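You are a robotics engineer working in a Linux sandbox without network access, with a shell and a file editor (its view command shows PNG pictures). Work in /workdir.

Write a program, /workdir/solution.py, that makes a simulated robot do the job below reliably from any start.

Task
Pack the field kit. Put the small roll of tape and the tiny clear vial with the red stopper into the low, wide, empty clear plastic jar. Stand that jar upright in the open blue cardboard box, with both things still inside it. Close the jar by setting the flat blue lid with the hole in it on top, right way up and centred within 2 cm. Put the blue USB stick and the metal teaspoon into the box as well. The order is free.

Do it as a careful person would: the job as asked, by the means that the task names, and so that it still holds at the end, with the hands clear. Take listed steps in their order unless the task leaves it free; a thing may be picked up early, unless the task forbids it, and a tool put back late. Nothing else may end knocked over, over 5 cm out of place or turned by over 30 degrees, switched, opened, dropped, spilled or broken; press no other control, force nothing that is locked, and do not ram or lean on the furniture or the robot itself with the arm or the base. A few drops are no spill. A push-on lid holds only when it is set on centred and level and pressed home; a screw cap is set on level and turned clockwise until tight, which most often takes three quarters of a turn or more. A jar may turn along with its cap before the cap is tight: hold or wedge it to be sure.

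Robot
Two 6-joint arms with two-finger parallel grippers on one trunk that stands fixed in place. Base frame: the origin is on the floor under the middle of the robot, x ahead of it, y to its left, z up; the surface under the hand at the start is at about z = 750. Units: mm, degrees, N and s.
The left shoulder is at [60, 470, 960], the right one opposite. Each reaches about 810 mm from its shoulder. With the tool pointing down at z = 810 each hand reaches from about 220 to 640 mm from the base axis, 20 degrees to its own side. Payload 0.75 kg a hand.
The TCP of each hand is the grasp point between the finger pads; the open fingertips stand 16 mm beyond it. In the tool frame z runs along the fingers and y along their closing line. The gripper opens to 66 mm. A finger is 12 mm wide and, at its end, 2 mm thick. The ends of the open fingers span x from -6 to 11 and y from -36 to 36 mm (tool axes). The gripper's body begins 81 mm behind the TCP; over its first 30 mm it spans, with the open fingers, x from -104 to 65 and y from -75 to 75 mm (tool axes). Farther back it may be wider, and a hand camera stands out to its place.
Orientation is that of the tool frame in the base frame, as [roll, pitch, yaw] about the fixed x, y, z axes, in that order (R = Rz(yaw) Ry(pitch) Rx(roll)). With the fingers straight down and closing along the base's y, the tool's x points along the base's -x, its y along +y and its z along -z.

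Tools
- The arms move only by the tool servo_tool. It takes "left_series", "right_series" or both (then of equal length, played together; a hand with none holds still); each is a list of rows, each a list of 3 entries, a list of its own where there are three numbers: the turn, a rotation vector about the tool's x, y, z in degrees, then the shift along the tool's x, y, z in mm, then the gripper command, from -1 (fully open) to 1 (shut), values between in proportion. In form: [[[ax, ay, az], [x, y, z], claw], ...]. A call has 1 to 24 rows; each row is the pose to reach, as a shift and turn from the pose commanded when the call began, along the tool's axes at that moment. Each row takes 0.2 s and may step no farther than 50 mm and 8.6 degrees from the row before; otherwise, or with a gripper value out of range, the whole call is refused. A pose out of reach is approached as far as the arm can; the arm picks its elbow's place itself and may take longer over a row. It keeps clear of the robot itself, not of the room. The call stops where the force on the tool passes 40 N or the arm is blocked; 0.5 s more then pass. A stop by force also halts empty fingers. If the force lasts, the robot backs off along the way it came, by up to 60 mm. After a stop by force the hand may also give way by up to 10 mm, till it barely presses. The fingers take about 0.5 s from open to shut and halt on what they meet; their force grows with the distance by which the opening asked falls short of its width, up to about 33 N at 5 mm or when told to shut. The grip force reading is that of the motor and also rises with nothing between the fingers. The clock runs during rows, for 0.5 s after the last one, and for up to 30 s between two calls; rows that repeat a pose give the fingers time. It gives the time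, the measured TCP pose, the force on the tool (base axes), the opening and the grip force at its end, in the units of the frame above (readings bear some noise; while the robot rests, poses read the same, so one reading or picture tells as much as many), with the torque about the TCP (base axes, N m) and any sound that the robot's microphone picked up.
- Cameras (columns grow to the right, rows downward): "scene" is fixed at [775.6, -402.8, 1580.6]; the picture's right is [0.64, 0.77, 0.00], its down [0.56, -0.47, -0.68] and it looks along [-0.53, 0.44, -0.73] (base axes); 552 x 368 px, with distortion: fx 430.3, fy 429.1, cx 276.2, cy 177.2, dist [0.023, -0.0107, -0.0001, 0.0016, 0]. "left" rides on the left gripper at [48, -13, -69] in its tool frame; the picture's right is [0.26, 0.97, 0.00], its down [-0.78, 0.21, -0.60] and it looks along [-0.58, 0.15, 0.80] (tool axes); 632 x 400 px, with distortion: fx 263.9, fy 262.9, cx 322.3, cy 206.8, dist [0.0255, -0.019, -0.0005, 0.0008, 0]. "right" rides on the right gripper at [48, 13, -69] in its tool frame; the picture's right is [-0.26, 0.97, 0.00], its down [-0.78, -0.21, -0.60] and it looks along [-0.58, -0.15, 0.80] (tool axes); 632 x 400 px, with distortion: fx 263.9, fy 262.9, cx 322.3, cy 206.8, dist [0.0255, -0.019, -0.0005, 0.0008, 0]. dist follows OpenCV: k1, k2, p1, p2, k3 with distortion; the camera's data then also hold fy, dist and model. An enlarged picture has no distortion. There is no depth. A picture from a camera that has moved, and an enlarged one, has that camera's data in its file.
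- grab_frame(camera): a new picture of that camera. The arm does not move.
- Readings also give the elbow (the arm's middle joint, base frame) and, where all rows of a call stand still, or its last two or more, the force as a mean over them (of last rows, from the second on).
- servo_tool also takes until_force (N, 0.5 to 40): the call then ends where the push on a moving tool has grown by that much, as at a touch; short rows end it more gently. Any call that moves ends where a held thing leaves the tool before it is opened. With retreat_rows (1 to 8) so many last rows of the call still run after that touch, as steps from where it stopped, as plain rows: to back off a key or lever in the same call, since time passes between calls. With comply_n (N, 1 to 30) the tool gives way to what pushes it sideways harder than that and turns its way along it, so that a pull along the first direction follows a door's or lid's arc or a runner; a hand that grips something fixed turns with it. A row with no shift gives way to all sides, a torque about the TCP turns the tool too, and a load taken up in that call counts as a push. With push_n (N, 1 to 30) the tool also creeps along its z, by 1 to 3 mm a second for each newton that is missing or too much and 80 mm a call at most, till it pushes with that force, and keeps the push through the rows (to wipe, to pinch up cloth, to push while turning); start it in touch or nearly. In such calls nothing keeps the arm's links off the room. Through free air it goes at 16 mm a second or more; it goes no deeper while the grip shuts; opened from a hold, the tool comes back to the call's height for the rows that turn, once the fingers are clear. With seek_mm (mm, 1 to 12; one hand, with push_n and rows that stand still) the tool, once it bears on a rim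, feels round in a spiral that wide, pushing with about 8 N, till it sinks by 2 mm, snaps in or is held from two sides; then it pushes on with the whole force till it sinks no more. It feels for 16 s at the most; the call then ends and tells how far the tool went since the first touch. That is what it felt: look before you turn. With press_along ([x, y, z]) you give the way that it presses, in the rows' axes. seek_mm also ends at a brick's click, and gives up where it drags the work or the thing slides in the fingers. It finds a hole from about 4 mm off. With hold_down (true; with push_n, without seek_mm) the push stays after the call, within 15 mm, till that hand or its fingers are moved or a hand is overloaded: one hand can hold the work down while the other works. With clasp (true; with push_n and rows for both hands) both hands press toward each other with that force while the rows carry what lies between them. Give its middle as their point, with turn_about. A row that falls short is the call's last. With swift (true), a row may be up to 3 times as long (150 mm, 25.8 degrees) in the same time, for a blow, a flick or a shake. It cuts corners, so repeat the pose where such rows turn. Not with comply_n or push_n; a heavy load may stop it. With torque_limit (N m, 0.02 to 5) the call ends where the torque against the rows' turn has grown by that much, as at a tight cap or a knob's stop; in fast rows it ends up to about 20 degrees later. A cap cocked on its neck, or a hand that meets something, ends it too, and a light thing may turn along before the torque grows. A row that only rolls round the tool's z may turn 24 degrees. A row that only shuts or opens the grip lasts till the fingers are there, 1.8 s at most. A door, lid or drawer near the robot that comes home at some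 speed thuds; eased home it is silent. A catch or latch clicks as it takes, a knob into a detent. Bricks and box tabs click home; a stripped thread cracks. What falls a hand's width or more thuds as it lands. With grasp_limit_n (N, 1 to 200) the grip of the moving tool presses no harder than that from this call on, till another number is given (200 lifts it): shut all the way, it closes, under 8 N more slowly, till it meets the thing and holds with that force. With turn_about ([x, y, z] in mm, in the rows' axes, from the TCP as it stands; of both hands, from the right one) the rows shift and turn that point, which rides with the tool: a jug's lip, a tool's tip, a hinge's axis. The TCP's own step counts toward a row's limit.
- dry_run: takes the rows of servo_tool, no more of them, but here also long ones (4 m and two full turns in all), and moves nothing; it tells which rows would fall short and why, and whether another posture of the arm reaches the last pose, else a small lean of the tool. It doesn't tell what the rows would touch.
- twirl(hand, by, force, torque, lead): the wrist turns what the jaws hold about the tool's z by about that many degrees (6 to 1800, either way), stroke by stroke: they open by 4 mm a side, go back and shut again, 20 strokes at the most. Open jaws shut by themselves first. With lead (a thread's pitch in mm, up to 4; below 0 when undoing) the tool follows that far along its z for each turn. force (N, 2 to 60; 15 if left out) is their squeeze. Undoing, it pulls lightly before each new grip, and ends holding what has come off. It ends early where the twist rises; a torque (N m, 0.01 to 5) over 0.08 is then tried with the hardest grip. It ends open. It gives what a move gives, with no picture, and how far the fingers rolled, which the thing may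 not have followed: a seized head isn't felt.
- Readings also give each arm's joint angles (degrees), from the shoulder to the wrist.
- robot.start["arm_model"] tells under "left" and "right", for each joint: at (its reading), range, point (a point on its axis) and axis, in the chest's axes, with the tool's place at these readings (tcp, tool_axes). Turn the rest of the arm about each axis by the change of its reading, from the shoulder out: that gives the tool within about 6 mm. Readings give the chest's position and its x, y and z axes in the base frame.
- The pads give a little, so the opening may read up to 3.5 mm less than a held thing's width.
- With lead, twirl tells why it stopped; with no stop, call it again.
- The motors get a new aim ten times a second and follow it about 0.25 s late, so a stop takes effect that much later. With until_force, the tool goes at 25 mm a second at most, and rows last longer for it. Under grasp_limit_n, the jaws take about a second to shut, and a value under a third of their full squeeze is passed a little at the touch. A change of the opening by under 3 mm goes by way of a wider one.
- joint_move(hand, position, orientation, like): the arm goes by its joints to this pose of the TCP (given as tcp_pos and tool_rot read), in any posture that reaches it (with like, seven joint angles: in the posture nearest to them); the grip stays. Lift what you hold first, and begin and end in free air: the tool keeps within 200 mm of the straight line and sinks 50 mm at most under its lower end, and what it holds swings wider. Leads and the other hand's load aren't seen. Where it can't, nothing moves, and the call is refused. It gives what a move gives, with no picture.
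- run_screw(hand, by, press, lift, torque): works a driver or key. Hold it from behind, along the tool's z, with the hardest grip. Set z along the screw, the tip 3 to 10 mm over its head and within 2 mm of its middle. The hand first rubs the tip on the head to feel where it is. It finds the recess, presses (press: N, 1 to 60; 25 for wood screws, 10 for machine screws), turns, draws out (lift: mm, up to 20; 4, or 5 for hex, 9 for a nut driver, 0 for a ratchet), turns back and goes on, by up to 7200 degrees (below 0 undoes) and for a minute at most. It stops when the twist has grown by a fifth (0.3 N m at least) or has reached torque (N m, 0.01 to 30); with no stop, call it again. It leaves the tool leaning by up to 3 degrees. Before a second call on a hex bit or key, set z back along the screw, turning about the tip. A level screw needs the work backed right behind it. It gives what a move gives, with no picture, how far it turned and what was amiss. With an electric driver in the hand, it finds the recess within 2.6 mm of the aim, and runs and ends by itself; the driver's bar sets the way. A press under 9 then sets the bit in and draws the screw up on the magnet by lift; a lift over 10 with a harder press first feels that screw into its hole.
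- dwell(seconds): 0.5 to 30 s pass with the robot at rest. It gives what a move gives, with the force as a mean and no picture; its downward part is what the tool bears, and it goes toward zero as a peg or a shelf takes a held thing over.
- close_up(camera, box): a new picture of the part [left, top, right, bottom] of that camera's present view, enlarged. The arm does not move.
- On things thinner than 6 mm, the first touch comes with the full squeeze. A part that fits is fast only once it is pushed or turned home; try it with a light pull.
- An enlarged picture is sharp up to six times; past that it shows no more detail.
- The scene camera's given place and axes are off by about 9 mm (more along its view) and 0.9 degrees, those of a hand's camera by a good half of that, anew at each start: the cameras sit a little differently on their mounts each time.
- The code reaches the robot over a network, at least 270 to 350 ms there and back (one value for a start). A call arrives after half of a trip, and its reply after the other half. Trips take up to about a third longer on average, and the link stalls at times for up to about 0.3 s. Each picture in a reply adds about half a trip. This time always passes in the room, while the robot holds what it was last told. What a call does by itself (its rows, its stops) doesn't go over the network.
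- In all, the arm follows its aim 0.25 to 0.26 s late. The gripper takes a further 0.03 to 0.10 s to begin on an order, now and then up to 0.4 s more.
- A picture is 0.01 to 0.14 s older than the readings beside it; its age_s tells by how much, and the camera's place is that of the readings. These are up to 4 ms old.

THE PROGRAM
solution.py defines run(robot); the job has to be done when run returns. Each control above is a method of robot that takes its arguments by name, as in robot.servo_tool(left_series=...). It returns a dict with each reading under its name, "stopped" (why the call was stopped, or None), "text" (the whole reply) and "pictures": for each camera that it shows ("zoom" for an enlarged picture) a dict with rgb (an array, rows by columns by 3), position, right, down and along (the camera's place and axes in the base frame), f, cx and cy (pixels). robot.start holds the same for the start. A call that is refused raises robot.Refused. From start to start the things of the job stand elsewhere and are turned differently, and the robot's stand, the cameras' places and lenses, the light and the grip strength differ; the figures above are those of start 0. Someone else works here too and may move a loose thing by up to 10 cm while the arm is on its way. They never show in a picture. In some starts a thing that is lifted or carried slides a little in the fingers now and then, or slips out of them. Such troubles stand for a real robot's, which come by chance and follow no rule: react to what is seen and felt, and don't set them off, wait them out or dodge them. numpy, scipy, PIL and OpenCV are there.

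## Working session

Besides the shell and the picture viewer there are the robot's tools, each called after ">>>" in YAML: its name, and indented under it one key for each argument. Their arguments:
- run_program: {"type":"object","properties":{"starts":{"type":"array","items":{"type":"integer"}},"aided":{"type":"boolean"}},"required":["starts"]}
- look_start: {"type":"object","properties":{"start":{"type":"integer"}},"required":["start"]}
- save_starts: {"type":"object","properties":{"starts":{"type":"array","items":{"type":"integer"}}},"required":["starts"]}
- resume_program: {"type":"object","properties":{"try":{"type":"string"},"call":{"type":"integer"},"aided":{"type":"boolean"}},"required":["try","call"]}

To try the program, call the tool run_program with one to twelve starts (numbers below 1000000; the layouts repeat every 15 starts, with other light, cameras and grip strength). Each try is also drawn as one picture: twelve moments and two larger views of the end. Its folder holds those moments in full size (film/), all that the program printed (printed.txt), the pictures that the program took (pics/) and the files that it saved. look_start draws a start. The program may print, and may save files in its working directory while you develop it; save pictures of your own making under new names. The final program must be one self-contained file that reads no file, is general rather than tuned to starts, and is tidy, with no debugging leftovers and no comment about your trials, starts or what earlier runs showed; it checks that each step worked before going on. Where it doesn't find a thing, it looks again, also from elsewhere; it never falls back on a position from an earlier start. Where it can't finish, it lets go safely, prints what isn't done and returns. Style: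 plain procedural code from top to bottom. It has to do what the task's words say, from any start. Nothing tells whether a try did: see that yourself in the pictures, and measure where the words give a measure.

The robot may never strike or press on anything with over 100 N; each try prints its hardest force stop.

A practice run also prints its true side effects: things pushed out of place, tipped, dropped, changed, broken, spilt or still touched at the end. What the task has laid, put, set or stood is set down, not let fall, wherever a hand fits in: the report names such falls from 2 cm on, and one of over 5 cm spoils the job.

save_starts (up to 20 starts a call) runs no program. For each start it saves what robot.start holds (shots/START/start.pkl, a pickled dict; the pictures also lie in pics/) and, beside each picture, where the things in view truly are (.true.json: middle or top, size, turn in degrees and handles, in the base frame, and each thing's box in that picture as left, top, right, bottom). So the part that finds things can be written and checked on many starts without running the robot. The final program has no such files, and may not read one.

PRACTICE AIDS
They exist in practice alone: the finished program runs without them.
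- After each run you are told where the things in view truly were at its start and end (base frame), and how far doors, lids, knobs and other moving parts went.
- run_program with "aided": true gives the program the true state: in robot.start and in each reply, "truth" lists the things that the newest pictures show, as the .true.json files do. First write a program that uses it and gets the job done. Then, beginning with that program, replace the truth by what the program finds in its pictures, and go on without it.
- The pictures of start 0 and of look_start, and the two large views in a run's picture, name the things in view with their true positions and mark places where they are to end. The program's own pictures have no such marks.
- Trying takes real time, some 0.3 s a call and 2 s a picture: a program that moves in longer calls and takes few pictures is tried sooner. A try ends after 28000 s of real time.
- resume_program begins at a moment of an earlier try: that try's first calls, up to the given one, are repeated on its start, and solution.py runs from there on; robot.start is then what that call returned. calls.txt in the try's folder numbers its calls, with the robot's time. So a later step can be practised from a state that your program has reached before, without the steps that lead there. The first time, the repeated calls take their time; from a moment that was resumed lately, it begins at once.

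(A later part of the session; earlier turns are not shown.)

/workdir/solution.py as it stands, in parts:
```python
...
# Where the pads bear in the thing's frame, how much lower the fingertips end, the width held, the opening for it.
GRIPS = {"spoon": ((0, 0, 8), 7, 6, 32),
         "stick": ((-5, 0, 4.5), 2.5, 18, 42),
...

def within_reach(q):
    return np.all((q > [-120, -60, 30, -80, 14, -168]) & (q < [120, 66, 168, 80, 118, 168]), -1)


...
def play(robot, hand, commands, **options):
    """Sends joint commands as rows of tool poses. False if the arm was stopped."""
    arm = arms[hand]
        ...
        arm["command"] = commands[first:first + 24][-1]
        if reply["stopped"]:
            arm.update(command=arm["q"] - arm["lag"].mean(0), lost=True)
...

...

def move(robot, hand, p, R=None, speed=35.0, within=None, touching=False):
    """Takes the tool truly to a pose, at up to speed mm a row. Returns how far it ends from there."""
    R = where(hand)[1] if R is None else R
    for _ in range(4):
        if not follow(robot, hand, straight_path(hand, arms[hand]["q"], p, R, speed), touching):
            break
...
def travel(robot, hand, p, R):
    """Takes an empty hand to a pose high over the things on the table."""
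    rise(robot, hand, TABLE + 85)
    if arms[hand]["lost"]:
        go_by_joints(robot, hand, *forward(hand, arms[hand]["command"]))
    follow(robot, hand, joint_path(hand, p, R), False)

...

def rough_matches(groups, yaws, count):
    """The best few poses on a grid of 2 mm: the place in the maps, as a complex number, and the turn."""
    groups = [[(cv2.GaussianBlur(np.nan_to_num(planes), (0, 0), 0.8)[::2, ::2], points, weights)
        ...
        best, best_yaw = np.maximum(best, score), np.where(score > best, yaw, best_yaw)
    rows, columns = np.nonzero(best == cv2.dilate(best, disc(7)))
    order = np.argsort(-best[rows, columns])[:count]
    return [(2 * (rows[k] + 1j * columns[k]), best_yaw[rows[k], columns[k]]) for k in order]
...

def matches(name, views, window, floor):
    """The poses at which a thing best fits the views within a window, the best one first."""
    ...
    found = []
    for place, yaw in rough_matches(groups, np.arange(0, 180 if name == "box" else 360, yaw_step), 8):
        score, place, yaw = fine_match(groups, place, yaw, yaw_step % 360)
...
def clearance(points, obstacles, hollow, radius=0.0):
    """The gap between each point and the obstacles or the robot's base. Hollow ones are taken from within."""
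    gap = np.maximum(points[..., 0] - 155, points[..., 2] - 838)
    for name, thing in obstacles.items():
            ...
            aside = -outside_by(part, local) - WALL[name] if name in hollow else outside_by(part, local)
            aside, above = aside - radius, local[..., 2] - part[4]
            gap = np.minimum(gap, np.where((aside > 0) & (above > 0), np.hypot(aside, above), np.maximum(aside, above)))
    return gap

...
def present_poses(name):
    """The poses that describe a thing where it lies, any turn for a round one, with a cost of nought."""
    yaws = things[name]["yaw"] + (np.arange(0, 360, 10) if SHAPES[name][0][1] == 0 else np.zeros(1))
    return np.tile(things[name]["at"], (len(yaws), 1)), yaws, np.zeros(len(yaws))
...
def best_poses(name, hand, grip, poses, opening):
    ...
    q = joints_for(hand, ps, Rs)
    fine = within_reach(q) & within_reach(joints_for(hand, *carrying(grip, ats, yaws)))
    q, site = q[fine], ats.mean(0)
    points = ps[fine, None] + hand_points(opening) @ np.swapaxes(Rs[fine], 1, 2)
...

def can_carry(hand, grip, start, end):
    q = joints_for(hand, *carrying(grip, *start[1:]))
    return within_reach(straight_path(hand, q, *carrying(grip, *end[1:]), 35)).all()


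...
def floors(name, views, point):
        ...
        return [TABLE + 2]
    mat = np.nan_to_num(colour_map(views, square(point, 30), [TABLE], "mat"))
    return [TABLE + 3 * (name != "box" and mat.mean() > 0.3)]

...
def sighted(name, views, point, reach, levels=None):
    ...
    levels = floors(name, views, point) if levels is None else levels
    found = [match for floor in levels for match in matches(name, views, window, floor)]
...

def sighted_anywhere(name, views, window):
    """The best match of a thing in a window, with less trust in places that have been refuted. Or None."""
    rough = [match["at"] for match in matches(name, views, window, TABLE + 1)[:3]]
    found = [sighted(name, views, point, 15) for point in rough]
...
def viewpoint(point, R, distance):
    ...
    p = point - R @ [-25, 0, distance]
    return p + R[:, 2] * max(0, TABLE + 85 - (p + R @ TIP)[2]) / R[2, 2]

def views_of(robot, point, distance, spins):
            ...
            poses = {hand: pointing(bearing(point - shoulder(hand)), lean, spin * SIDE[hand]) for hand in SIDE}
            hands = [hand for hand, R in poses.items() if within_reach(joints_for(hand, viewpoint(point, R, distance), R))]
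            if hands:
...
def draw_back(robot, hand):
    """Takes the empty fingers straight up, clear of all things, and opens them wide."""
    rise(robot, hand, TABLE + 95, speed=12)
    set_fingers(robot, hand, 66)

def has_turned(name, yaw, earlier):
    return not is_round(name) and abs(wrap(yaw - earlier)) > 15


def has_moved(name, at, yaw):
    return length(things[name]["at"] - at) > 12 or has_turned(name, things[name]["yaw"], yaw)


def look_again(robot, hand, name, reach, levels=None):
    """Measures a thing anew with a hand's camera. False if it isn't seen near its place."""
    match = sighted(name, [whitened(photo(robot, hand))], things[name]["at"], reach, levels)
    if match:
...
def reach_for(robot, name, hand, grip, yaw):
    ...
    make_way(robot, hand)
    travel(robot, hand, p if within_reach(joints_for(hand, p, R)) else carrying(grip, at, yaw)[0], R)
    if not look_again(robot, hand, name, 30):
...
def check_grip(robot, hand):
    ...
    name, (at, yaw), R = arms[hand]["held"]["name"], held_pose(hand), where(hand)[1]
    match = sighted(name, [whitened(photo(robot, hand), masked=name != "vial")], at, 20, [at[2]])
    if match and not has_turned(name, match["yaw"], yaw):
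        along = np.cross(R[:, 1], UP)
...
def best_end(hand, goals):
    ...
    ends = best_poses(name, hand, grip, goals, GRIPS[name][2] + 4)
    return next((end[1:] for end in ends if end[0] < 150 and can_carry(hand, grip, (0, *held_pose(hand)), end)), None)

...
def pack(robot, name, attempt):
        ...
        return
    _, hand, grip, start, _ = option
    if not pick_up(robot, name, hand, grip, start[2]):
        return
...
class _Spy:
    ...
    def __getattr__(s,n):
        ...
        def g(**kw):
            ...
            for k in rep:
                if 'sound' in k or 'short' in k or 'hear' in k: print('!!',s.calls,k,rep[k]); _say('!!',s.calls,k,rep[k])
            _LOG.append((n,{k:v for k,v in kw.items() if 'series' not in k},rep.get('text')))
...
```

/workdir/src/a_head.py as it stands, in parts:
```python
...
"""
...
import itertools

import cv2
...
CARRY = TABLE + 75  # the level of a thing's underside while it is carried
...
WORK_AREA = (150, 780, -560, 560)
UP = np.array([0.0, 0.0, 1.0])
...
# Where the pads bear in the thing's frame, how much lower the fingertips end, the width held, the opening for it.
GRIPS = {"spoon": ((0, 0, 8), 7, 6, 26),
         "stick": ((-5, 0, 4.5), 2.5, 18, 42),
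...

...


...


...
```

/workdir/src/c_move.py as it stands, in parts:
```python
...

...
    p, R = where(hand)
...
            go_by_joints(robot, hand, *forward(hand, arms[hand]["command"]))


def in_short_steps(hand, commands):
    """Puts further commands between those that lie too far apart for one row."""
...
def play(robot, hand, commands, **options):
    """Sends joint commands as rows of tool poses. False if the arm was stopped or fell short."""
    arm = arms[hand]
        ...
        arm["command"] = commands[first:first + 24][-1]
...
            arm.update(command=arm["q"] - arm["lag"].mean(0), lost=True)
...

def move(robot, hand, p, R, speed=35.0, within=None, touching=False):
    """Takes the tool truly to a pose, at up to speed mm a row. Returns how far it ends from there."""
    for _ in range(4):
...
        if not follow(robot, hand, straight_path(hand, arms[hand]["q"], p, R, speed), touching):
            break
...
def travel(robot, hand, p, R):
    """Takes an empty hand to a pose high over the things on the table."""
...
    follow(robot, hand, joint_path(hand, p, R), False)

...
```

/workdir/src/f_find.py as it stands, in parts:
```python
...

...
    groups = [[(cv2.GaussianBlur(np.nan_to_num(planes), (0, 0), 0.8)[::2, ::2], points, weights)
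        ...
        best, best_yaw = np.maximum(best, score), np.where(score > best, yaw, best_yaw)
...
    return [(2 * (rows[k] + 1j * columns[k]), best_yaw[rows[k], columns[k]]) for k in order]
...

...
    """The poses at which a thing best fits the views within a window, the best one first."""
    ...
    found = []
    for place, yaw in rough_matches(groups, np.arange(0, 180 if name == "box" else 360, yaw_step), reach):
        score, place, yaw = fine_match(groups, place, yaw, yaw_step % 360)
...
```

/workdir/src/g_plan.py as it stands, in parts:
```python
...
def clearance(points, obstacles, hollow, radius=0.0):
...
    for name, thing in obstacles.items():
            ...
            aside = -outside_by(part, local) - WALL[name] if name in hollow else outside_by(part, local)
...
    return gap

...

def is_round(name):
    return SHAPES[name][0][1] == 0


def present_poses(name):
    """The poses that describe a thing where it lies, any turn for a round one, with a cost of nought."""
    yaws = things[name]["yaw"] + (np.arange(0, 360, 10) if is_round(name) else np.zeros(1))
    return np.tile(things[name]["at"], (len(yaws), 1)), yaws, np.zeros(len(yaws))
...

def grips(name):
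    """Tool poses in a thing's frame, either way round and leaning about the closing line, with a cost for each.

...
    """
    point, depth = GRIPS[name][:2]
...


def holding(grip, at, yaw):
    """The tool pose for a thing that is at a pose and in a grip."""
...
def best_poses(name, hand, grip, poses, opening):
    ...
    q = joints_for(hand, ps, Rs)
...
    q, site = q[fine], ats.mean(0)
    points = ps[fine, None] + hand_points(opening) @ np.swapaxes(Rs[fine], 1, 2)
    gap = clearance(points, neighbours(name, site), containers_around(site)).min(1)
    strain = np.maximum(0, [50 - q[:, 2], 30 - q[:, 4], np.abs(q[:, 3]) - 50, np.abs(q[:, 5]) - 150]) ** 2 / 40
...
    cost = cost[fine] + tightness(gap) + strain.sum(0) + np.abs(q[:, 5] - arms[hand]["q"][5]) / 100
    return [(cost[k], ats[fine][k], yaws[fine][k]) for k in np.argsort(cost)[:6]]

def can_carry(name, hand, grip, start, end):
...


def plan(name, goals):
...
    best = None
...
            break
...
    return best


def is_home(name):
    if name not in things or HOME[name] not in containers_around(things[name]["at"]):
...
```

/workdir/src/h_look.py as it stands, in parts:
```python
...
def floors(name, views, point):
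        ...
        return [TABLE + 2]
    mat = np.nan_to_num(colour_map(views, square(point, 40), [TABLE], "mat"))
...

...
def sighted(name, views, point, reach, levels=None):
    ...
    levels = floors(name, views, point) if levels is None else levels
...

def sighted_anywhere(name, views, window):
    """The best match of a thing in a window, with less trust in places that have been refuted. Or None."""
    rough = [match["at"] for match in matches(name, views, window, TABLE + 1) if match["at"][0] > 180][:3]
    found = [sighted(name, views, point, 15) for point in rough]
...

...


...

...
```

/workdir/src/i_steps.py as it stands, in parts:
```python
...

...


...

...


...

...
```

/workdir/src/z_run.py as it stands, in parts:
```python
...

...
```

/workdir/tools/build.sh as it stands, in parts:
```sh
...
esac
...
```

```bash
cd /workdir && python3 - <<'EOF'
def sub(f,a,b):
    s=open(f).read(); assert a in s,(f,a); open(f,'w').write(s.replace(a,b))
f='src/a_head.py'
sub(f,'''def within_reach(q):
    return np.all((q > [-120, -60, 30, -80, 14, -168]) & (q < [120, 66, 168, 80, 118, 168]), -1)
''','''def corner_gap(aside, above):
    """The signed distance from an upright solid, from how far a point is beside it and above it."""
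    return np.where((aside > 0) & (above > 0), np.hypot(aside, above), np.maximum(aside, above))


def within_reach(hand, q, opening=66):
    """Whether joint readings are within their ranges and keep the hand off the robot's base and shoulder."""
    hull = [[x, y, z] for x in (-104, -50, 10, 71) for y in (-24, 24) for z in (-81, -100)]
    for back in (0, 11, 22, 33, 44, 55, 68, 97):
        half = min(37, 8 + 0.43 * back)
        hull += [[x, y * (opening / 2 + half), 16 - back] for x in (-half, half) for y in (-1, 1)]
    tcp, tool = forward(hand, q)
    points = tcp[..., None, :] + hull @ np.swapaxes(tool, -1, -2)
    gap = np.minimum(corner_gap(points[..., 0] - 167, points[..., 2] - 840),
                     corner_gap(length((points - shoulder(hand))[..., :2]) - 80, points[..., 2] - 950))
    return np.all((q > [-120, -60, 30, -80, 14, -168]) & (q < [120, 66, 168, 80, 118, 168]), -1) & (gap.min(-1) > 5)
''')
sub(f,'''WORK_AREA =''','''CLEAR = TABLE + 100  # the least level of the fingertips while they travel open
WORK_AREA =''')
sub(f,'"spoon": ((0, 0, 8), 7, 6, 32)','"spoon": ((0, 0, 8), 7, 6, 26)')
f='src/c_move.py'
sub(f,'''        if reply["stopped"]:''','''        if reply["stopped"] or "out of reach" in reply["text"]:''')
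sub(f,'''False if the arm was stopped."""''','''False if the arm was stopped or fell short."""''')
sub(f,'''def in_short_steps''','''def regain_command(robot, hand):
    """After a stop the commanded pose is only roughly known. In free air it is set anew."""
    p, R = where(hand)
    if arms[hand]["lost"] and (p + R @ TIP)[2] > CARRY - 5:
        with contextlib.suppress(robot.Refused):
            go_by_joints(robot, hand, *forward(hand, arms[hand]["command"]))


def in_short_steps''')
sub(f,'''    R = where(hand)[1] if R is None else R
    for _ in range(4):
''','''    for _ in range(4):
        regain_command(robot, hand)
''')
sub(f,'def move(robot, hand, p, R=None,','def move(robot, hand, p, R,')
sub(f,'''    rise(robot, hand, TABLE + 85)
    if arms[hand]["lost"]:
        go_by_joints(robot, hand, *forward(hand, arms[hand]["command"]))
''','''    rise(robot, hand, CLEAR)
    regain_command(robot, hand)
''')
sub('src/a_head.py','import itertools\n','import contextlib\nimport itertools\n')
f='src/g_plan.py'
sub(f,'''"""The gap between each point and the obstacles or the robot's base. Hollow ones are taken from within."""
    gap = np.maximum(points[..., 0] - 155, points[..., 2] - 838)''','''"""The gap between each point and the obstacles. Hollow ones are taken from within."""
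    gap = np.full(points.shape[:-1], 99.0)''')
sub(f,'''            aside, above = aside - radius, local[..., 2] - part[4]
            gap = np.minimum(gap, np.where((aside > 0) & (above > 0), np.hypot(aside, above), np.maximum(aside, above)))
''','''            gap = np.minimum(gap, corner_gap(aside - radius, local[..., 2] - part[4]))
''')
s=open(f).read()
a=s.index('def grips'); b=s.index('def holding')
s=s[:a]+'''def grips(name):
    """Tool poses in a thing's frame, either way round and leaning about the closing line, with a cost for each.

    At a higher cost, a long thing may be taken with the tool tipped sideways, and the spoon nearer its bowl.
    """
    point, depth = GRIPS[name][:2]
    shifts, tips = (0, 15) if name == "spoon" else (0,), (0,) if is_round(name) else (0, 12, -12)
    for lean, heading, shift, tip in itertools.product(range(-40, 41, 5), (0, 180), shifts, tips):
        R = turn(0, tip) @ pointing(heading, lean)
        end = np.add(point, [shift, 0, 0]) + R[:, 2] * (depth - 4.9 * abs(R[2, 0]) - abs(tip) / 8) / -R[2, 2]
        yield (end - R @ TIP, R), lean ** 2 / (60 if lean > 0 else 100) + shift + 2 * abs(tip)


'''+s[b:]
s=s.replace('''    fine = within_reach(q) & within_reach(joints_for(hand, *carrying(grip, ats, yaws)))
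''','''    fine = within_reach(hand, q, opening) & within_reach(hand, joints_for(hand, *carrying(grip, ats, yaws)), opening)
''')
s=s.replace('''np.abs(q[:, 5]) - 150]) ** 2 / 40
''','''np.abs(q[:, 5]) - 150]) ** 2 / 40
    strain[0] += np.maximum(0, 40 - q[:, 2]) ** 2 / 4
''')
s=s.replace('''def can_carry(hand, grip, start, end):
    q = joints_for(hand, *carrying(grip, *start[1:]))
    return within_reach(straight_path(hand, q, *carrying(grip, *end[1:]), 35)).all()
''','''def can_carry(name, hand, grip, start, end):
    q = joints_for(hand, *carrying(grip, *start))
    return within_reach(hand, straight_path(hand, q, *carrying(grip, *end), 35), GRIPS[name][2]).all()
''')
a=s.index('def plan('); b=s.index('def is_home')
s=s[:a]+'''def plan(name, goals):
    """The cheapest way to take a thing to one of the goal poses: cost, hand, grip and the thing's turn. Or None."""
    picks = [(cost, hand, grip, best_poses(name, hand, grip, present_poses(name), GRIPS[name][3]))
             for hand in SIDE for grip, cost in grips(name)]
    best = None
    for cost, hand, grip, starts in sorted((pick for pick in picks if pick[3]), key=lambda pick: pick[0] + pick[3][0][0]):
        if best and cost + starts[0][0] + goals[2].min() > best[0]:
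            break
        for start, end in itertools.product(starts, best_poses(name, hand, grip, goals, GRIPS[name][2] + 4)):
            total = cost + start[0] + end[0]
            if (best is None or total < best[0]) and can_carry(name, hand, grip, start[1:], end[1:]):
                best = total, hand, grip, start[2]
    return best


'''+s[b:]
s=s.replace('''def present_poses(name):''','''def is_round(name):
    return SHAPES[name][0][1] == 0


def present_poses(name):''').replace('if SHAPES[name][0][1] == 0 else np.zeros(1))','if is_round(name) else np.zeros(1))')
open(f,'w').write(s)

f='src/f_find.py'
sub(f,'''def rough_matches(groups, yaws, count):
    """The best few poses on a grid of 2 mm: the place in the maps, as a complex number, and the turn."""''','''def rough_matches(groups, yaws, reach):
    """The best few poses within reach of the maps' middle, on a grid of 2 mm: place, as a complex number, and turn."""''')
sub(f,'''    rows, columns = np.nonzero(best == cv2.dilate(best, disc(7)))
    order = np.argsort(-best[rows, columns])[:count]''','''    best *= 2 * length(np.moveaxis(np.indices(best.shape), 0, -1) - np.array(best.shape) / 2) < reach
    rows, columns = np.nonzero((best == cv2.dilate(best, disc(7))) & (best > 0))
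    order = np.argsort(-best[rows, columns])[:8]''')
sub(f,'def matches(name, views, window, floor):','def matches(name, views, window, floor, reach=np.inf):')
sub(f,'else 360, yaw_step), 8):','else 360, yaw_step), reach):')

f='src/h_look.py'
sub(f,'''square(point, 30), [TABLE], "mat"))
    return [TABLE + 3 * (name != "box" and mat.mean() > 0.3)]''','''square(point, 40), [TABLE], "mat"))
    return [TABLE + 3 * (name != "box" and mat.mean() > 0.35)]''')
sub(f,'''    found = [match for floor in levels for match in matches(name, views, window, floor)]
    return best_of(name, [match for match in found if length((match["at"] - point)[:2]) < reach], 0.15 * (reach < 10))''','''    found = [match for floor in levels for match in matches(name, views, window, floor, reach)]
    return best_of(name, found, 0.15 * (reach < 10))''')
sub(f,'''TABLE + 1)[:3]]''','''TABLE + 1) if match["at"][0] > 180][:3]''')
sub(f,'max(0, TABLE + 85 - (p','max(0, CLEAR - (p')
sub(f,'''if within_reach(joints_for(hand, viewpoint(point, R, distance), R))]''','''if can_reach(hand, viewpoint(point, R, distance), R)]''')
sub(f,'''def viewpoint(''','''def can_reach(hand, p, R):
    return within_reach(hand, joints_for(hand, p, R))


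def viewpoint(''')
f='src/i_steps.py'
s=open(f).read()
s=s.replace('''def is_round(name):
    return SHAPES[name][0][1] == 0


''','')
s=s.replace('within_reach(joints_for(hand, p, R))','can_reach(hand, p, R)').replace('rise(robot, hand, TABLE + 95, speed=12)','rise(robot, hand, CLEAR, speed=12)')
s=s.replace('can_carry(hand, grip, (0, *held_pose(hand)), end)','can_carry(name, hand, grip, held_pose(hand), end[1:])')
s=s.replace('''    _, hand, grip, start, _ = option
    if not pick_up(robot, name, hand, grip, start[2]):''','''    _, hand, grip, yaw = option
    if not pick_up(robot, name, hand, grip, yaw):''')
a=s.index('def reach_for'); b=s.index('def pick_up')
s=s[:a]+'''def reach_for(robot, name, hand, grip, yaw):
    """Brings the open fingers around a thing, looking at it from above and from close by. True if they get there."""
    thing = things[name]
    at, (over, R) = thing["at"], carrying(grip, thing["at"], yaw)
    p = viewpoint(at, R, 100)
    make_way(robot, hand)
    travel(robot, hand, p if can_reach(hand, p, R) else over + (CLEAR - CARRY) * UP, R)
    if not look_again(robot, hand, name, 30):
        forget(name)
        return False
    if has_moved(name, thing, at, yaw):
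        return False
    at, yaw = thing["at"], yaw if is_round(name) else thing["yaw"]
    set_fingers(robot, hand, GRIPS[name][3], grasp_limit_n=20)
    move(robot, hand, *carrying(grip, at, yaw))
    if not lower(robot, hand, *holding(grip, at + (GRIPS[name][1] + 18) * UP, yaw)):
        return False
    match = sighted(name, [whitened(photo(robot, hand))], at, 8, [at[2]])
    if match and not has_moved(name, match, at, yaw):
        at = match["at"]
    elif not thing.get("doubted"):
        # It may just have been moved. If the next look from above still shows it here, that is trusted.
        thing["doubted"] = True
        return False
    return lower(robot, hand, *holding(grip, at, yaw))


'''+s[b:]
s=s.replace('''def has_turned(name, yaw, earlier):
    return not is_round(name) and abs(wrap(yaw - earlier)) > 15


def has_moved(name, at, yaw):
    return length(things[name]["at"] - at) > 12 or has_turned(name, things[name]["yaw"], yaw)
''','''def has_moved(name, match, at, yaw):
    return length(match["at"] - at) > 12 or not is_round(name) and abs(wrap(match["yaw"] - yaw)) > 15
''')
s=s.replace('''at, 20, [at[2]])
    if match and not has_turned(name, match["yaw"], yaw):''','''at, 12, [at[2]])
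    if match and not has_moved(name, match, at, yaw):''')
s=s.replace('def look_again(robot, hand, name, reach, levels=None):','def look_again(robot, hand, name, reach):').replace('things[name]["at"], reach, levels)','things[name]["at"], reach)')
open(f,'w').write(s)
sub('src/z_run.py','attempts[name] < 8','attempts[name] < 10')
sub('tools/trace.py',"""len(x)==5: return 'cost %.0f %s lean %.0f %s -> %s'%(x[0],x[1],np.degrees(np.arcsin(-x[2][1][2,0])),x[3][1],x[4][1])""","""len(x)==4: return 'cost %.0f %s lean %.0f tip %.0f y%.0f'%(x[0],x[1],np.degrees(np.arcsin(-x[2][1][2,0])),np.degrees(np.arcsin(x[2][1][2,1])),x[3])""")
sub('tools/trace.py',"'pick_up','take_home')","'pick_up','take_home','best_end')")
sub('tools/dbg_tail.py',"if 'sound' in k or 'short' in k or 'hear' in k:","if 'sound' in k or 'short' in k or 'hear' in k or 'reach' in k:")
sub('tools/dbg_tail.py',"print('!!',s.calls,k,rep[k]);","print('!!',s.calls,k[:24],str(rep[k])[:40]);")
EOF
cd tools; cat > t10.py <<'EOF'
from lib import *
import time
d=load('004_start0')
for h in arms: arms[h]['error']=np.zeros(17)
NAMES={'open kit box':'box','collecting jar':'jar','tape roll':'tape','jar lid':'lid','usb stick':'stick','teaspoon':'spoon','small vial':'vial'}
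def layout(s):
    T={}
    for f in glob.glob(f'../shots/{s}/pics/*.true.json'):
        for t in json.load(open(f))['things']: T[t['name']]=t
    things.clear(); set_by_hand.clear()
    for n,m in NAMES.items():
        if n in T: t=T[n]; things[m]={'at':np.array(t['centre'][:2]+[t['foot_top_z'][0]]),'yaw':t['yaw']}
    things['vial']={'at':things['jar']['at']+[-80,-32,0],'yaw':90.}
def sim(name):
    out=''
    for attempt in (1,2,3):
        t0=time.time(); goals=goal_poses(name); o=plan(name,goals); direct=o is not None and o[0]<60+30*attempt
        if not direct: out+='RELAY(%s) '%(o and round(o[0])); goals=relay_poses(name); o=plan(name,goals)
        if not o: return name+' NONE'
        cost,hand,grip,yaw=o
        end=next(e for e in best_poses(name,hand,grip,goals,GRIPS[name][2]+4) if can_carry(name,hand,grip,(things[name]['at'],yaw),e[1:]))
        el=min(joints_for(hand,*f(grip,*x))[2] for f in (holding,carrying) for x in ((things[name]['at'],yaw),end[1:]))
        things[name]={'at':end[1].copy(),'yaw':end[2]}
        if direct: break
    set_by_hand.add(name)
    if name=='tape': things[name]['at'][2]=756
    tip=round(np.degrees(np.arcsin(grip[1][2,1])))
    return out+'%s %s l%d%s c%.0f e%.0f %.0fs'%(name,hand[0],round(np.degrees(np.arcsin(-grip[1][2,0]))),' t%d'%tip if tip else '',cost,el,time.time()-t0)
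if __name__=='__main__':
  for s in range(15):
    layout(s)
    print(s,' | '.join(sim(n) for n in HOME),flush=True)
EOF
python3 t10.py; python3 - <<'EOF'
import sys; sys.path.insert(0,'/workdir/tools')
from lib import *
rows=pickle.load(open('/workdir/view/dryrows.pkl','rb'))
ok=np.array([within_reach('right',r[2]) for r in rows]); bad=np.array([r[3]>=0 for r in rows])
print('predicted ok but refused',(ok&bad).sum(),[r[3] for r,o in zip(rows,ok) if o and r[3]>=0],'predicted bad but fine',(~ok&~bad).sum(),len(rows))
EOF
```

```text
0 spoon r l0 c2 e73 1s | stick l l-15 c11 e48 1s | jar l l0 c14 e43 0s | tape l l0 c34 e62 3s | vial l l0 c12 e60 0s | lid l l0 c0 e61 0s
1 spoon r l-5 c4 e42 1s | stick l l0 c11 e56 1s | jar l l0 c14 e43 0s | tape l l0 c34 e83 3s | vial l l0 c12 e60 0s | lid l l0 c0 e83 0s
2 spoon r l0 c1 e84 0s | stick l l-15 c7 e42 1s | jar l l0 c13 e54 0s | tape l l0 c35 e73 3s | vial l l0 c12 e74 0s | lid l l0 c0 e73 0s
3 spoon r l0 c2 e43 1s | stick l l0 c13 e53 1s | jar l l0 c20 e42 0s | tape l l0 c35 e66 4s | vial l l0 c12 e60 0s | lid l l0 c0 e65 0s
4 spoon r l0 c2 e79 1s | stick l l20 c12 e42 1s | jar l l0 c14 e42 0s | tape l l0 c34 e46 2s | vial l l0 c12 e48 0s | lid l l0 c0 e44 0s
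5 spoon r l-5 c1 e105 0s | RELAY(118) stick r l-10 c7 e38 1s | jar l l20 c20 e44 0s | tape l l15 c50 e36 2s | vial l l15 c23 e34 0s | lid r l0 c0 e55 0s
6 spoon r l-10 t-12 c43 e93 0s | stick r l5 c1 e61 0s | jar l l10 c17 e34 0s | tape l l10 c46 e33 1s | vial l l15 c18 e36 0s | lid r l10 c2 e41 0s
7 spoon r l-5 c3 e72 0s | stick l l5 c14 e40 1s | jar l l5 c24 e44 0s | tape l l0 c36 e39 1s | vial l l5 c12 e43 0s | lid l l5 c1 e43 0s
8 spoon r l0 c1 e67 0s | stick l l15 c40 e35 1s | jar l l-20 c29 e44 0s | tape l l10 c42 e36 1s | vial l l15 c16 e42 0s | lid r l0 c0 e56 0s
9 spoon r l-5 c1 e79 0s | stick l l0 c12 e44 0s | jar l l0 c16 e42 0s | tape l l0 c35 e55 2s | vial l l0 c12 e59 0s | lid l l0 c0 e55 0s
10 spoon r l0 c1 e80 0s | stick l l-20 c10 e45 1s | jar l l0 c14 e41 0s | tape l l0 c35 e43 2s | vial l l0 c12 e42 0s | lid r l0 c1 e46 0s
11 spoon r l0 c2 e43 0s | stick l l-5 c9 e57 0s | jar l l0 c17 e43 0s | tape l l0 c34 e72 2s | vial l l0 c12 e60 0s | lid l l0 c0 e70 0s
12 spoon r l0 c1 e95 0s | stick l l15 c42 e33 1s | jar l l10 c26 e33 0s | tape l l10 c43 e38 1s | vial l l10 c16 e38 0s | lid l l-15 c4 e47 0s
13 spoon r l0 c2 e77 0s | stick l l20 c12 e48 0s | jar l l0 c14 e42 0s | tape l l0 c34 e59 3s | vial l l0 c12 e59 0s | lid l l0 c0 e57 0s
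14 spoon r l-5 c1 e77 0s | stick l l5 c13 e44 0s | jar l l0 c24 e42 0s | tape l l0 c34 e46 2s | vial l l0 c12 e48 0s | lid l l0 c0 e44 0s
predicted ok but refused 0 [] predicted bad but fine 40 638
```

```bash
cd /workdir && tools/build.sh dev tools/trace.py
```

```text
1414 solution.py
```

>>> run_program:
  starts: [51,47,38,39,40,41,42,43,44]

```text
start 51: the program ran to its end; ended at 743 s after 296 calls; force stops 2, the hardest at 40 N; side effects: none; picture: runs/011_start51/film.png
truly, at the start (base frame, mm): tape roll middle [234.0, 261.0, 759.0], turned -41.0 degrees; collecting jar middle [565.0, 132.0, 778.0], turned -90.0 degrees; small vial middle [485.0, 96.0, 757.0], turned 0.0 degrees; kit box inside top [277.0, -144.0, 752.0], turned -2.0 degrees; jar lid middle [264.0, 108.0, 757.0], turned -141.0 degrees; usb stick middle [424.0, -42.0, 754.0], turned 79.0 degrees; open kit box middle [277.0, -144.0, 776.0], turned -2.0 degrees; teaspoon middle [207.0, -314.0, 757.0], turned -66.0 degrees; sponge middle [505.0, -720.0, 766.0]
truly, at the end (base frame, mm): tape roll middle [232.0, -126.0, 765.0], turned -173.0 degrees; collecting jar middle [222.0, -125.0, 777.0], turned -126.0 degrees; small vial middle [223.0, -125.0, 778.0], turned 18.0 degrees; kit box inside top [277.0, -144.0, 752.0], turned -2.0 degrees; jar lid middle [223.0, -124.0, 804.0], turned -151.0 degrees; usb stick middle [282.0, -125.0, 756.0], turned 70.0 degrees; open kit box middle [277.0, -144.0, 776.0], turned -2.0 degrees; teaspoon middle [298.0, -156.0, 759.0], turned 22.0 degrees; vial stopper middle [216.0, -101.0, 778.0], turned 18.0 degrees; sponge middle [505.0, -720.0, 766.0]; porcelain sand sachet middle [525.0, 211.0, 758.0]
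truly, parts that move: lamp button slides from 0 (shut) to 3 (open) mm: -0 at the start, -0 to -0 on the way, -0 at the end; salt jar clasp turns from 0 (shut) to 155 (open) degrees: 155 at the start, 155 to 155 on the way, 155 at the end
p:spoon p:stick p:jar p:tape !! 197 stopped in row 5 (left hand): the force 
!! 208 stopped in row 15 (left hand): the force
p:vial p:lid The kit is packed.

start 47: the program ran to its end; ended at 669 s after 261 calls; force stops 0; side effects: none; picture: runs/011_start47/film.png
truly, at the start (base frame, mm): tape roll middle [253.0, 366.0, 759.0], turned 81.0 degrees; collecting jar middle [565.0, 232.0, 778.0], turned -90.0 degrees; small vial middle [485.0, 196.0, 757.0], turned 0.0 degrees; kit box inside top [298.0, -40.0, 752.0], turned 111.0 degrees; jar lid middle [311.0, 156.0, 757.0], turned -130.0 degrees; usb stick middle [423.0, 148.0, 754.0], turned 91.0 degrees; open kit box middle [298.0, -40.0, 776.0], turned 111.0 degrees; teaspoon middle [285.0, -264.0, 757.0], turned -98.0 degrees; foam disc middle [533.0, 36.0, 767.0], turned 83.0 degrees; filter tube middle [548.0, 34.0, 769.0], turned 83.0 degrees; filter pad middle [543.0, 34.0, 764.0], turned 84.0 degrees; filter tube middle [599.0, 27.0, 769.0], turned 83.0 degrees; enamel dish middle [600.0, -53.0, 756.0], turned -90.0 degrees; quartz sand sachet middle [541.0, 99.0, 759.0]; vial stopper middle [485.0, 221.0, 758.0], turned 0.0 degrees; salt jar clasp middle [659.0, -120.0, 782.0], turned to 155.0 degrees (shut 0.0, open 155.0)
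truly, at the end (base frame, mm): tape roll middle [325.0, 45.0, 765.0], turned 50.0 degrees; collecting jar middle [323.0, 36.0, 777.0], turned -96.0 degrees; small vial middle [324.0, 45.0, 778.0], turned -173.0 degrees; kit box inside top [353.0, -3.0, 752.0], turned 112.0 degrees; jar lid middle [324.0, 37.0, 807.0], turned -134.0 degrees; usb stick middle [396.0, -50.0, 756.0], turned 160.0 degrees; open kit box middle [353.0, -3.0, 776.0], turned 112.0 degrees; teaspoon middle [359.0, -27.0, 759.0], turned -104.0 degrees; sponge middle [505.0, -620.0, 766.0]; porcelain sand sachet middle [525.0, 310.0, 758.0]
truly, parts that move: salt jar clasp turns from 0 (shut) to 155 (open) degrees: 155 at the start, 155 to 155 on the way, 155 at the end; lamp head turns from 0 (shut) to 45 (open) degrees: -0 at the start, -0 to -0 on the way, -0 at the end
p:spoon p:stick p:jar p:tape p:vial p:lid The kit is packed.

start 38: the program ran to its end; ended at 881 s after 351 calls; force stops 0; side effects: none; picture: runs/011_start38/film.png
truly, at the start (base frame, mm): tape roll middle [420.0, 253.0, 759.0], turned 133.0 degrees; collecting jar middle [615.0, 132.0, 778.0], turned -90.0 degrees; small vial middle [535.0, 96.0, 757.0], turned 0.0 degrees; kit box inside top [401.0, -88.0, 752.0], turned 2.0 degrees; jar lid middle [266.0, 40.0, 757.0], turned -22.0 degrees; usb stick middle [466.0, 68.0, 754.0], turned 92.0 degrees; open kit box middle [401.0, -88.0, 776.0], turned 2.0 degrees; teaspoon middle [427.0, -276.0, 757.0], turned 126.0 degrees; foam disc middle [583.0, -64.0, 767.0], turned 83.0 degrees; filter tube middle [598.0, -66.0, 769.0], turned 83.0 degrees; filter pad middle [593.0, -65.0, 764.0], turned 84.0 degrees; vial stopper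 middle [535.0, 121.0, 758.0], turned 0.0 degrees; quartz sand sachet middle [591.0, -1.0, 759.0]; filter tube middle [649.0, -72.0, 769.0], turned 83.0 degrees; porcelain sand sachet middle [575.0, 211.0, 758.0]; enamel dish middle [651.0, -153.0, 756.0], turned -90.0 degrees
truly, at the end (base frame, mm): tape roll middle [346.0, -81.0, 765.0], turned -41.0 degrees; collecting jar middle [353.0, -74.0, 777.0], turned 180.0 degrees; small vial middle [352.0, -76.0, 778.0], turned 19.0 degrees; kit box inside top [401.0, -88.0, 752.0], turned 2.0 degrees; jar lid middle [355.0, -74.0, 807.0], turned -20.0 degrees; usb stick middle [462.0, -111.0, 756.0], turned -34.0 degrees; open kit box middle [401.0, -88.0, 776.0], turned 2.0 degrees; teaspoon middle [420.0, -89.0, 759.0], turned 38.0 degrees
truly, parts that move: salt jar clasp turns from 0 (shut) to 155 (open) degrees: 155 at the start, 155 to 155 on the way, 155 at the end
p:spoon p:stick p:stick p:jar p:tape p:vial p:lid p:lid p:lid s:lid The kit is packed.

start 39: the program ran to its end; ended at 1241 s after 525 calls; force stops 0; side effects: none; picture: runs/011_start39/film.png
truly, at the start (base frame, mm): tape roll middle [263.0, 331.0, 759.0], turned 179.0 degrees; collecting jar middle [565.0, 182.0, 778.0], turned -90.0 degrees; kit box inside top [315.0, -61.0, 752.0], turned -8.0 degrees; jar lid middle [367.0, 106.0, 757.0], turned 129.0 degrees; usb stick middle [368.0, 206.0, 754.0], turned 103.0 degrees; open kit box middle [315.0, -61.0, 776.0], turned -8.0 degrees; teaspoon middle [252.0, -300.0, 757.0], turned -26.0 degrees; foam disc middle [533.0, -14.0, 767.0], turned 83.0 degrees; filter tube middle [548.0, -16.0, 769.0], turned 83.0 degrees; filter pad middle [543.0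, -15.0, 764.0], turned 84.0 degrees; quartz sand sachet middle [541.0, 49.0, 759.0]; filter tube middle [599.0, -22.0, 769.0], turned 83.0 degrees; vial stopper middle [485.0, 171.0, 758.0], turned 0.0 degrees; enamel dish middle [601.0, -103.0, 756.0], turned -90.0 degrees; funnel middle [587.0, 98.0, 772.0], turned -90.0 degrees; filter tube middle [613.0, 36.0, 769.0], turned -39.0 degrees
truly, at the end (base frame, mm): tape roll middle [294.0, 383.0, 759.0], turned 175.0 degrees; collecting jar middle [267.0, -41.0, 777.0], turned -147.0 degrees; small vial middle [263.0, -46.0, 760.0], turned -43.0 degrees; kit box inside top [315.0, -61.0, 752.0], turned -8.0 degrees; jar lid middle [367.0, 106.0, 757.0], turned 129.0 degrees; usb stick middle [313.0, -35.0, 756.0], turned 100.0 degrees; open kit box middle [315.0, -61.0, 776.0], turned -8.0 degrees; teaspoon middle [336.0, -74.0, 759.0], turned 15.0 degrees; sponge middle [505.0, -670.0, 766.0]; porcelain sand sachet middle [525.0, 261.0, 758.0]; small bag middle [600.0, 383.0, 753.0], turned -94.0 degrees
truly, parts that move: salt jar clasp turns from 0 (shut) to 155 (open) degrees: 155 at the start, 155 to 155 on the way, 155 at the end; soda jar clasp turns from 0 (shut) to 155 (open) degrees: 155 at the start, 155 to 155 on the way, 155 at the end; module button slides from 0 (shut) to 2 (open) mm: -0 at the start, -0 to -0 on the way, -0 at the end
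p:spoon p:stick p:jar p:tape p:tape p:tape s:tape p:tape s:tape p:tape s:tape p:tape s:tape p:tape s:tape p:tape s:tape p:tape s:tape p:tape s:tape p:vial Not packed: tape, lid

start 40: the program ran to its end; ended at 1681 s after 710 calls; force stops 0; side effects: none; picture: runs/011_start40/film.png
truly, at the start (base frame, mm): tape roll middle [392.0, 132.0, 759.0], turned 151.0 degrees; collecting jar middle [565.0, 182.0, 778.0], turned -90.0 degrees; small vial middle [485.0, 146.0, 757.0], turned 0.0 degrees; kit box inside top [325.0, -74.0, 752.0], turned 11.0 degrees; jar lid middle [228.0, 75.0, 757.0], turned -111.0 degrees; usb stick middle [376.0, 54.0, 754.0], turned -180.0 degrees; open kit box middle [325.0, -74.0, 776.0], turned 11.0 degrees; teaspoon middle [308.0, -220.0, 757.0], turned -26.0 degrees; foam disc middle [533.0, -14.0, 767.0], turned 83.0 degrees; filter tube middle [548.0, -16.0, 769.0], turned 83.0 degrees; filter pad middle [543.0, -16.0, 764.0], turned 84.0 degrees; quartz sand sachet middle [541.0, 49.0, 759.0]; filter tube middle [599.0, -23.0, 769.0], turned 83.0 degrees; enamel dish middle [600.0, -103.0, 756.0], turned -90.0 degrees; vial stopper middle [485.0, 171.0, 758.0], turned 0.0 degrees; salt jar clasp middle [659.0, -170.0, 782.0], turned to 155.0 degrees (shut 0.0, open 155.0)
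truly, at the end (base frame, mm): tape roll middle [274.0, -66.0, 765.0], turned 68.0 degrees; collecting jar middle [264.0, -63.0, 777.0], turned -130.0 degrees; kit box inside top [325.0, -74.0, 752.0], turned 11.0 degrees; jar lid middle [242.0, 4.0, 782.0], turned -140.0 degrees; usb stick middle [316.0, -57.0, 756.0], turned 107.0 degrees; open kit box middle [325.0, -74.0, 776.0], turned 11.0 degrees; teaspoon middle [345.0, -83.0, 759.0], turned 33.0 degrees; sponge middle [505.0, -670.0, 766.0]; porcelain sand sachet middle [525.0, 260.0, 758.0]
truly, parts that move: salt jar clasp turns from 0 (shut) to 155 (open) degrees: 155 at the start, 155 to 155 on the way, 155 at the end; lamp head turns from 0 (shut) to 45 (open) degrees: -0 at the start, -0 to -0 on the way, -0 at the end; module button slides from 0 (shut) to 2 (open) mm: -0 at the start, -0 to -0 on the way, -0 at the end; soda jar clasp turns from 0 (shut) to 155 (open) degrees: 155 at the start, 155 to 155 on the way, 155 at the end
p:spoon p:stick p:stick p:stick s:stick p:jar p:tape p:vial p:lid !! 287 stopped in row 7 (right hand): the held 
p:lid s:lid p:lid s:lid p:lid s:lid p:lid s:lid p:lid s:lid p:lid s:lid p:lid s:lid p:lid s:lid p:lid s:lid Not packed: lid

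start 41: the program ran to its end; ended at 882 s after 332 calls; force stops 0; side effects: none; picture: runs/011_start41/film.png
truly, at the start (base frame, mm): tape roll middle [456.0, 413.0, 759.0], turned 103.0 degrees; collecting jar middle [615.0, 232.0, 778.0], turned -90.0 degrees; small vial middle [535.0, 196.0, 757.0], turned 0.0 degrees; kit box inside top [372.0, 11.0, 752.0], turned 0.0 degrees; jar lid middle [372.0, 141.0, 757.0], turned -178.0 degrees; usb stick middle [480.0, 234.0, 754.0], turned -44.0 degrees; open kit box middle [372.0, 11.0, 776.0], turned 0.0 degrees; teaspoon middle [397.0, -175.0, 757.0], turned -84.0 degrees; vial stopper middle [535.0, 221.0, 758.0], turned 0.0 degrees; porcelain sand sachet middle [575.0, 311.0, 758.0]; foam disc middle [583.0, 36.0, 767.0], turned 83.0 degrees; filter tube middle [598.0, 34.0, 769.0], turned 83.0 degrees; filter pad middle [593.0, 35.0, 764.0], turned 84.0 degrees; quartz sand sachet middle [591.0, 99.0, 759.0]; funnel middle [637.0, 148.0, 772.0], turned -90.0 degrees
truly, at the end (base frame, mm): tape roll middle [320.0, 26.0, 765.0], turned 44.0 degrees; collecting jar middle [317.0, 20.0, 777.0], turned 54.0 degrees; small vial middle [315.0, 24.0, 778.0], turned 126.0 degrees; kit box inside top [372.0, 11.0, 752.0], turned 0.0 degrees; jar lid middle [315.0, 20.0, 807.0], turned 168.0 degrees; usb stick middle [431.0, -14.0, 756.0], turned -36.0 degrees; open kit box middle [372.0, 11.0, 776.0], turned 0.0 degrees; teaspoon middle [390.0, 12.0, 759.0], turned 39.0 degrees; sponge middle [555.0, -620.0, 766.0]; porcelain sand sachet middle [575.0, 311.0, 758.0]
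truly, parts that move: salt jar clasp turns from 0 (shut) to 155 (open) degrees: 155 at the start, 155 to 155 on the way, 155 at the end
p:spoon !! 79 stopped in row 12 (right hand): the held
p:spoon s:spoon p:stick p:jar p:tape p:vial p:lid The kit is packed.

start 42: the program ran to its end; ended at 770 s after 300 calls; force stops 0; side effects: none; picture: runs/011_start42/film.png
truly, at the start (base frame, mm): tape roll middle [240.0, 244.0, 759.0], turned 152.0 degrees; collecting jar middle [565.0, 182.0, 778.0], turned -90.0 degrees; kit box inside top [323.0, -129.0, 752.0], turned 171.0 degrees; jar lid middle [295.0, 142.0, 757.0], turned 158.0 degrees; usb stick middle [399.0, 128.0, 754.0], turned 141.0 degrees; open kit box middle [323.0, -129.0, 776.0], turned 171.0 degrees; teaspoon middle [408.0, -259.0, 757.0], turned 11.0 degrees; foam disc middle [533.0, -14.0, 767.0], turned 83.0 degrees; filter tube middle [548.0, -16.0, 769.0], turned 83.0 degrees; filter pad middle [543.0, -15.0, 764.0], turned 84.0 degrees; quartz sand sachet middle [541.0, 49.0, 759.0]; filter tube middle [599.0, -22.0, 769.0], turned 83.0 degrees; enamel dish middle [601.0, -103.0, 756.0], turned -90.0 degrees; lamp head middle [605.0, 380.0, 1303.0], turned to -0.0 degrees (shut 0.0, open 45.0); vial stopper middle [485.0, 171.0, 758.0], turned 0.0 degrees; salt jar clasp middle [659.0, -170.0, 782.0], turned to 155.0 degrees (shut 0.0, open 155.0)
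truly, at the end (base frame, mm): tape roll middle [272.0, -115.0, 765.0], turned -173.0 degrees; collecting jar middle [279.0, -110.0, 777.0], turned -120.0 degrees; small vial middle [277.0, -112.0, 778.0], turned 6.0 degrees; kit box inside top [323.0, -129.0, 752.0], turned 171.0 degrees; jar lid middle [279.0, -112.0, 807.0], turned 20.0 degrees; usb stick middle [324.0, -105.0, 756.0], turned 86.0 degrees; open kit box middle [323.0, -129.0, 776.0], turned 171.0 degrees; teaspoon middle [342.0, -134.0, 759.0], turned 25.0 degrees; sponge middle [505.0, -670.0, 766.0]; porcelain sand sachet middle [525.0, 261.0, 758.0]; vial stopper middle [275.0, -87.0, 778.0], turned 6.0 degrees
truly, parts that move: lamp head turns from 0 (shut) to 45 (open) degrees: -0 at the start, -0 to -0 on the way, -0 at the end; salt jar clasp turns from 0 (shut) to 155 (open) degrees: 155 at the start, 155 to 155 on the way, 155 at the end
p:spoon p:spoon p:spoon s:spoon p:stick p:jar p:tape p:vial p:lid The kit is packed.

start 43: the program ran to its end; ended at 668 s after 260 calls; force stops 0; side effects: none; picture: runs/011_start43/film.png
truly, at the start (base frame, mm): tape roll middle [358.0, 114.0, 759.0], turned 90.0 degrees; collecting jar middle [565.0, 182.0, 778.0], turned -90.0 degrees; small vial middle [485.0, 146.0, 757.0], turned 0.0 degrees; kit box inside top [326.0, -56.0, 752.0], turned 167.0 degrees; jar lid middle [271.0, 107.0, 757.0], turned -148.0 degrees; usb stick middle [396.0, 183.0, 754.0], turned -152.0 degrees; open kit box middle [326.0, -56.0, 776.0], turned 167.0 degrees; teaspoon middle [341.0, -252.0, 757.0], turned 157.0 degrees; vial stopper middle [485.0, 171.0, 758.0], turned 0.0 degrees; porcelain sand sachet middle [525.0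, 261.0, 758.0]; foam disc middle [533.0, -14.0, 767.0], turned 83.0 degrees; filter tube middle [548.0, -16.0, 769.0], turned 83.0 degrees; filter pad middle [543.0, -15.0, 764.0], turned 84.0 degrees; quartz sand sachet middle [541.0, 49.0, 759.0]; funnel middle [587.0, 98.0, 772.0], turned -90.0 degrees; filter tube middle [599.0, -22.0, 769.0], turned 83.0 degrees
truly, at the end (base frame, mm): tape roll middle [284.0, -29.0, 765.0], turned 66.0 degrees; collecting jar middle [276.0, -34.0, 777.0], turned -175.0 degrees; small vial middle [281.0, -30.0, 778.0], turned 67.0 degrees; kit box inside top [326.0, -56.0, 752.0], turned 167.0 degrees; jar lid middle [276.0, -34.0, 804.0], turned -152.0 degrees; usb stick middle [377.0, -91.0, 756.0], turned -61.0 degrees; open kit box middle [326.0, -56.0, 776.0], turned 167.0 degrees; teaspoon middle [343.0, -60.0, 759.0], turned 23.0 degrees; sponge middle [505.0, -670.0, 766.0]; porcelain sand sachet middle [525.0, 261.0, 758.0]; small bag middle [600.0, 383.0, 753.0], turned -94.0 degrees
truly, parts that move: salt jar clasp turns from 0 (shut) to 155 (open) degrees: 155 at the start, 155 to 155 on the way, 155 at the end
p:spoon p:stick p:jar p:tape p:vial p:lid The kit is packed.

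start 44: the program ran to its end; ended at 3377 s after 1532 calls; force stops 0; side effects: none; picture: runs/011_start44/film.png
truly, at the start (base frame, mm): tape roll middle [276.0, 250.0, 759.0], turned -7.0 degrees; collecting jar middle [565.0, 182.0, 778.0], turned -90.0 degrees; small vial middle [485.0, 146.0, 757.0], turned 0.0 degrees; kit box inside top [330.0, -70.0, 752.0], turned 0.0 degrees; jar lid middle [254.0, 134.0, 757.0], turned -120.0 degrees; usb stick middle [349.0, 182.0, 754.0], turned 114.0 degrees; open kit box middle [330.0, -70.0, 776.0], turned 0.0 degrees; teaspoon middle [260.0, -322.0, 757.0], turned 41.0 degrees; foam disc middle [533.0, -14.0, 767.0], turned 83.0 degrees; filter tube middle [548.0, -16.0, 769.0], turned 83.0 degrees; filter pad middle [543.0, -16.0, 764.0], turned 84.0 degrees; quartz sand sachet middle [541.0, 49.0, 759.0]; filter tube middle [599.0, -23.0, 769.0], turned 83.0 degrees; lamp head middle [605.0, 380.0, 1303.0], turned to -0.0 degrees (shut 0.0, open 45.0); enamel dish middle [600.0, -103.0, 756.0], turned -90.0 degrees; vial stopper middle [485.0, 171.0, 758.0], turned 0.0 degrees
truly, at the end (base frame, mm): tape roll middle [274.0, -59.0, 765.0], turned -29.0 degrees; collecting jar middle [281.0, -58.0, 777.0], turned -122.0 degrees; kit box inside top [330.0, -70.0, 752.0], turned 0.0 degrees; jar lid middle [272.0, 60.0, 757.0], turned -120.0 degrees; usb stick middle [325.0, -51.0, 756.0], turned 96.0 degrees; open kit box middle [330.0, -70.0, 776.0], turned 0.0 degrees; teaspoon middle [342.0, -87.0, 759.0], turned 24.0 degrees; sponge middle [505.0, -670.0, 766.0]; porcelain sand sachet middle [525.0, 260.0, 758.0]
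truly, parts that move: lamp head turns from 0 (shut) to 45 (open) degrees: -0 at the start, -0 to -0 on the way, -0 at the end; salt jar clasp turns from 0 (shut) to 155 (open) degrees: 155 at the start, 155 to 155 on the way, 155 at the end; module button slides from 0 (shut) to 2 (open) mm: -0 at the start, -0 to -0 on the way, -0 at the end; soda jar clasp turns from 0 (shut) to 155 (open) degrees: 155 at the start, 155 to 155 on the way, 155 at the end
p:spoon p:stick p:jar p:tape p:vial p:lid p:left p:jar s:jar p:lid p:lid p:lid s:lid p:left p:jar s:jar p:jar s:jar p:jar s:jar p:jar s:jar p:jar s:jar p:jar s:jar p:jar s:jar p:jar s:jar p:tape s:jar p:tape s:jar p:tape s:jar p:tape s:jar p:tape s:jar p:tape s:jar p:tape s:jar p:tape s:jar p:tape s:jar p:vial s:jar p:vial s:jar p:vial s:jar p:vial s:jar p:vial s:jar p:vial s:jar p:vial s:jar p:vial s:jar p:vial s:jar Not packed: jar, tape, vial, lid
```

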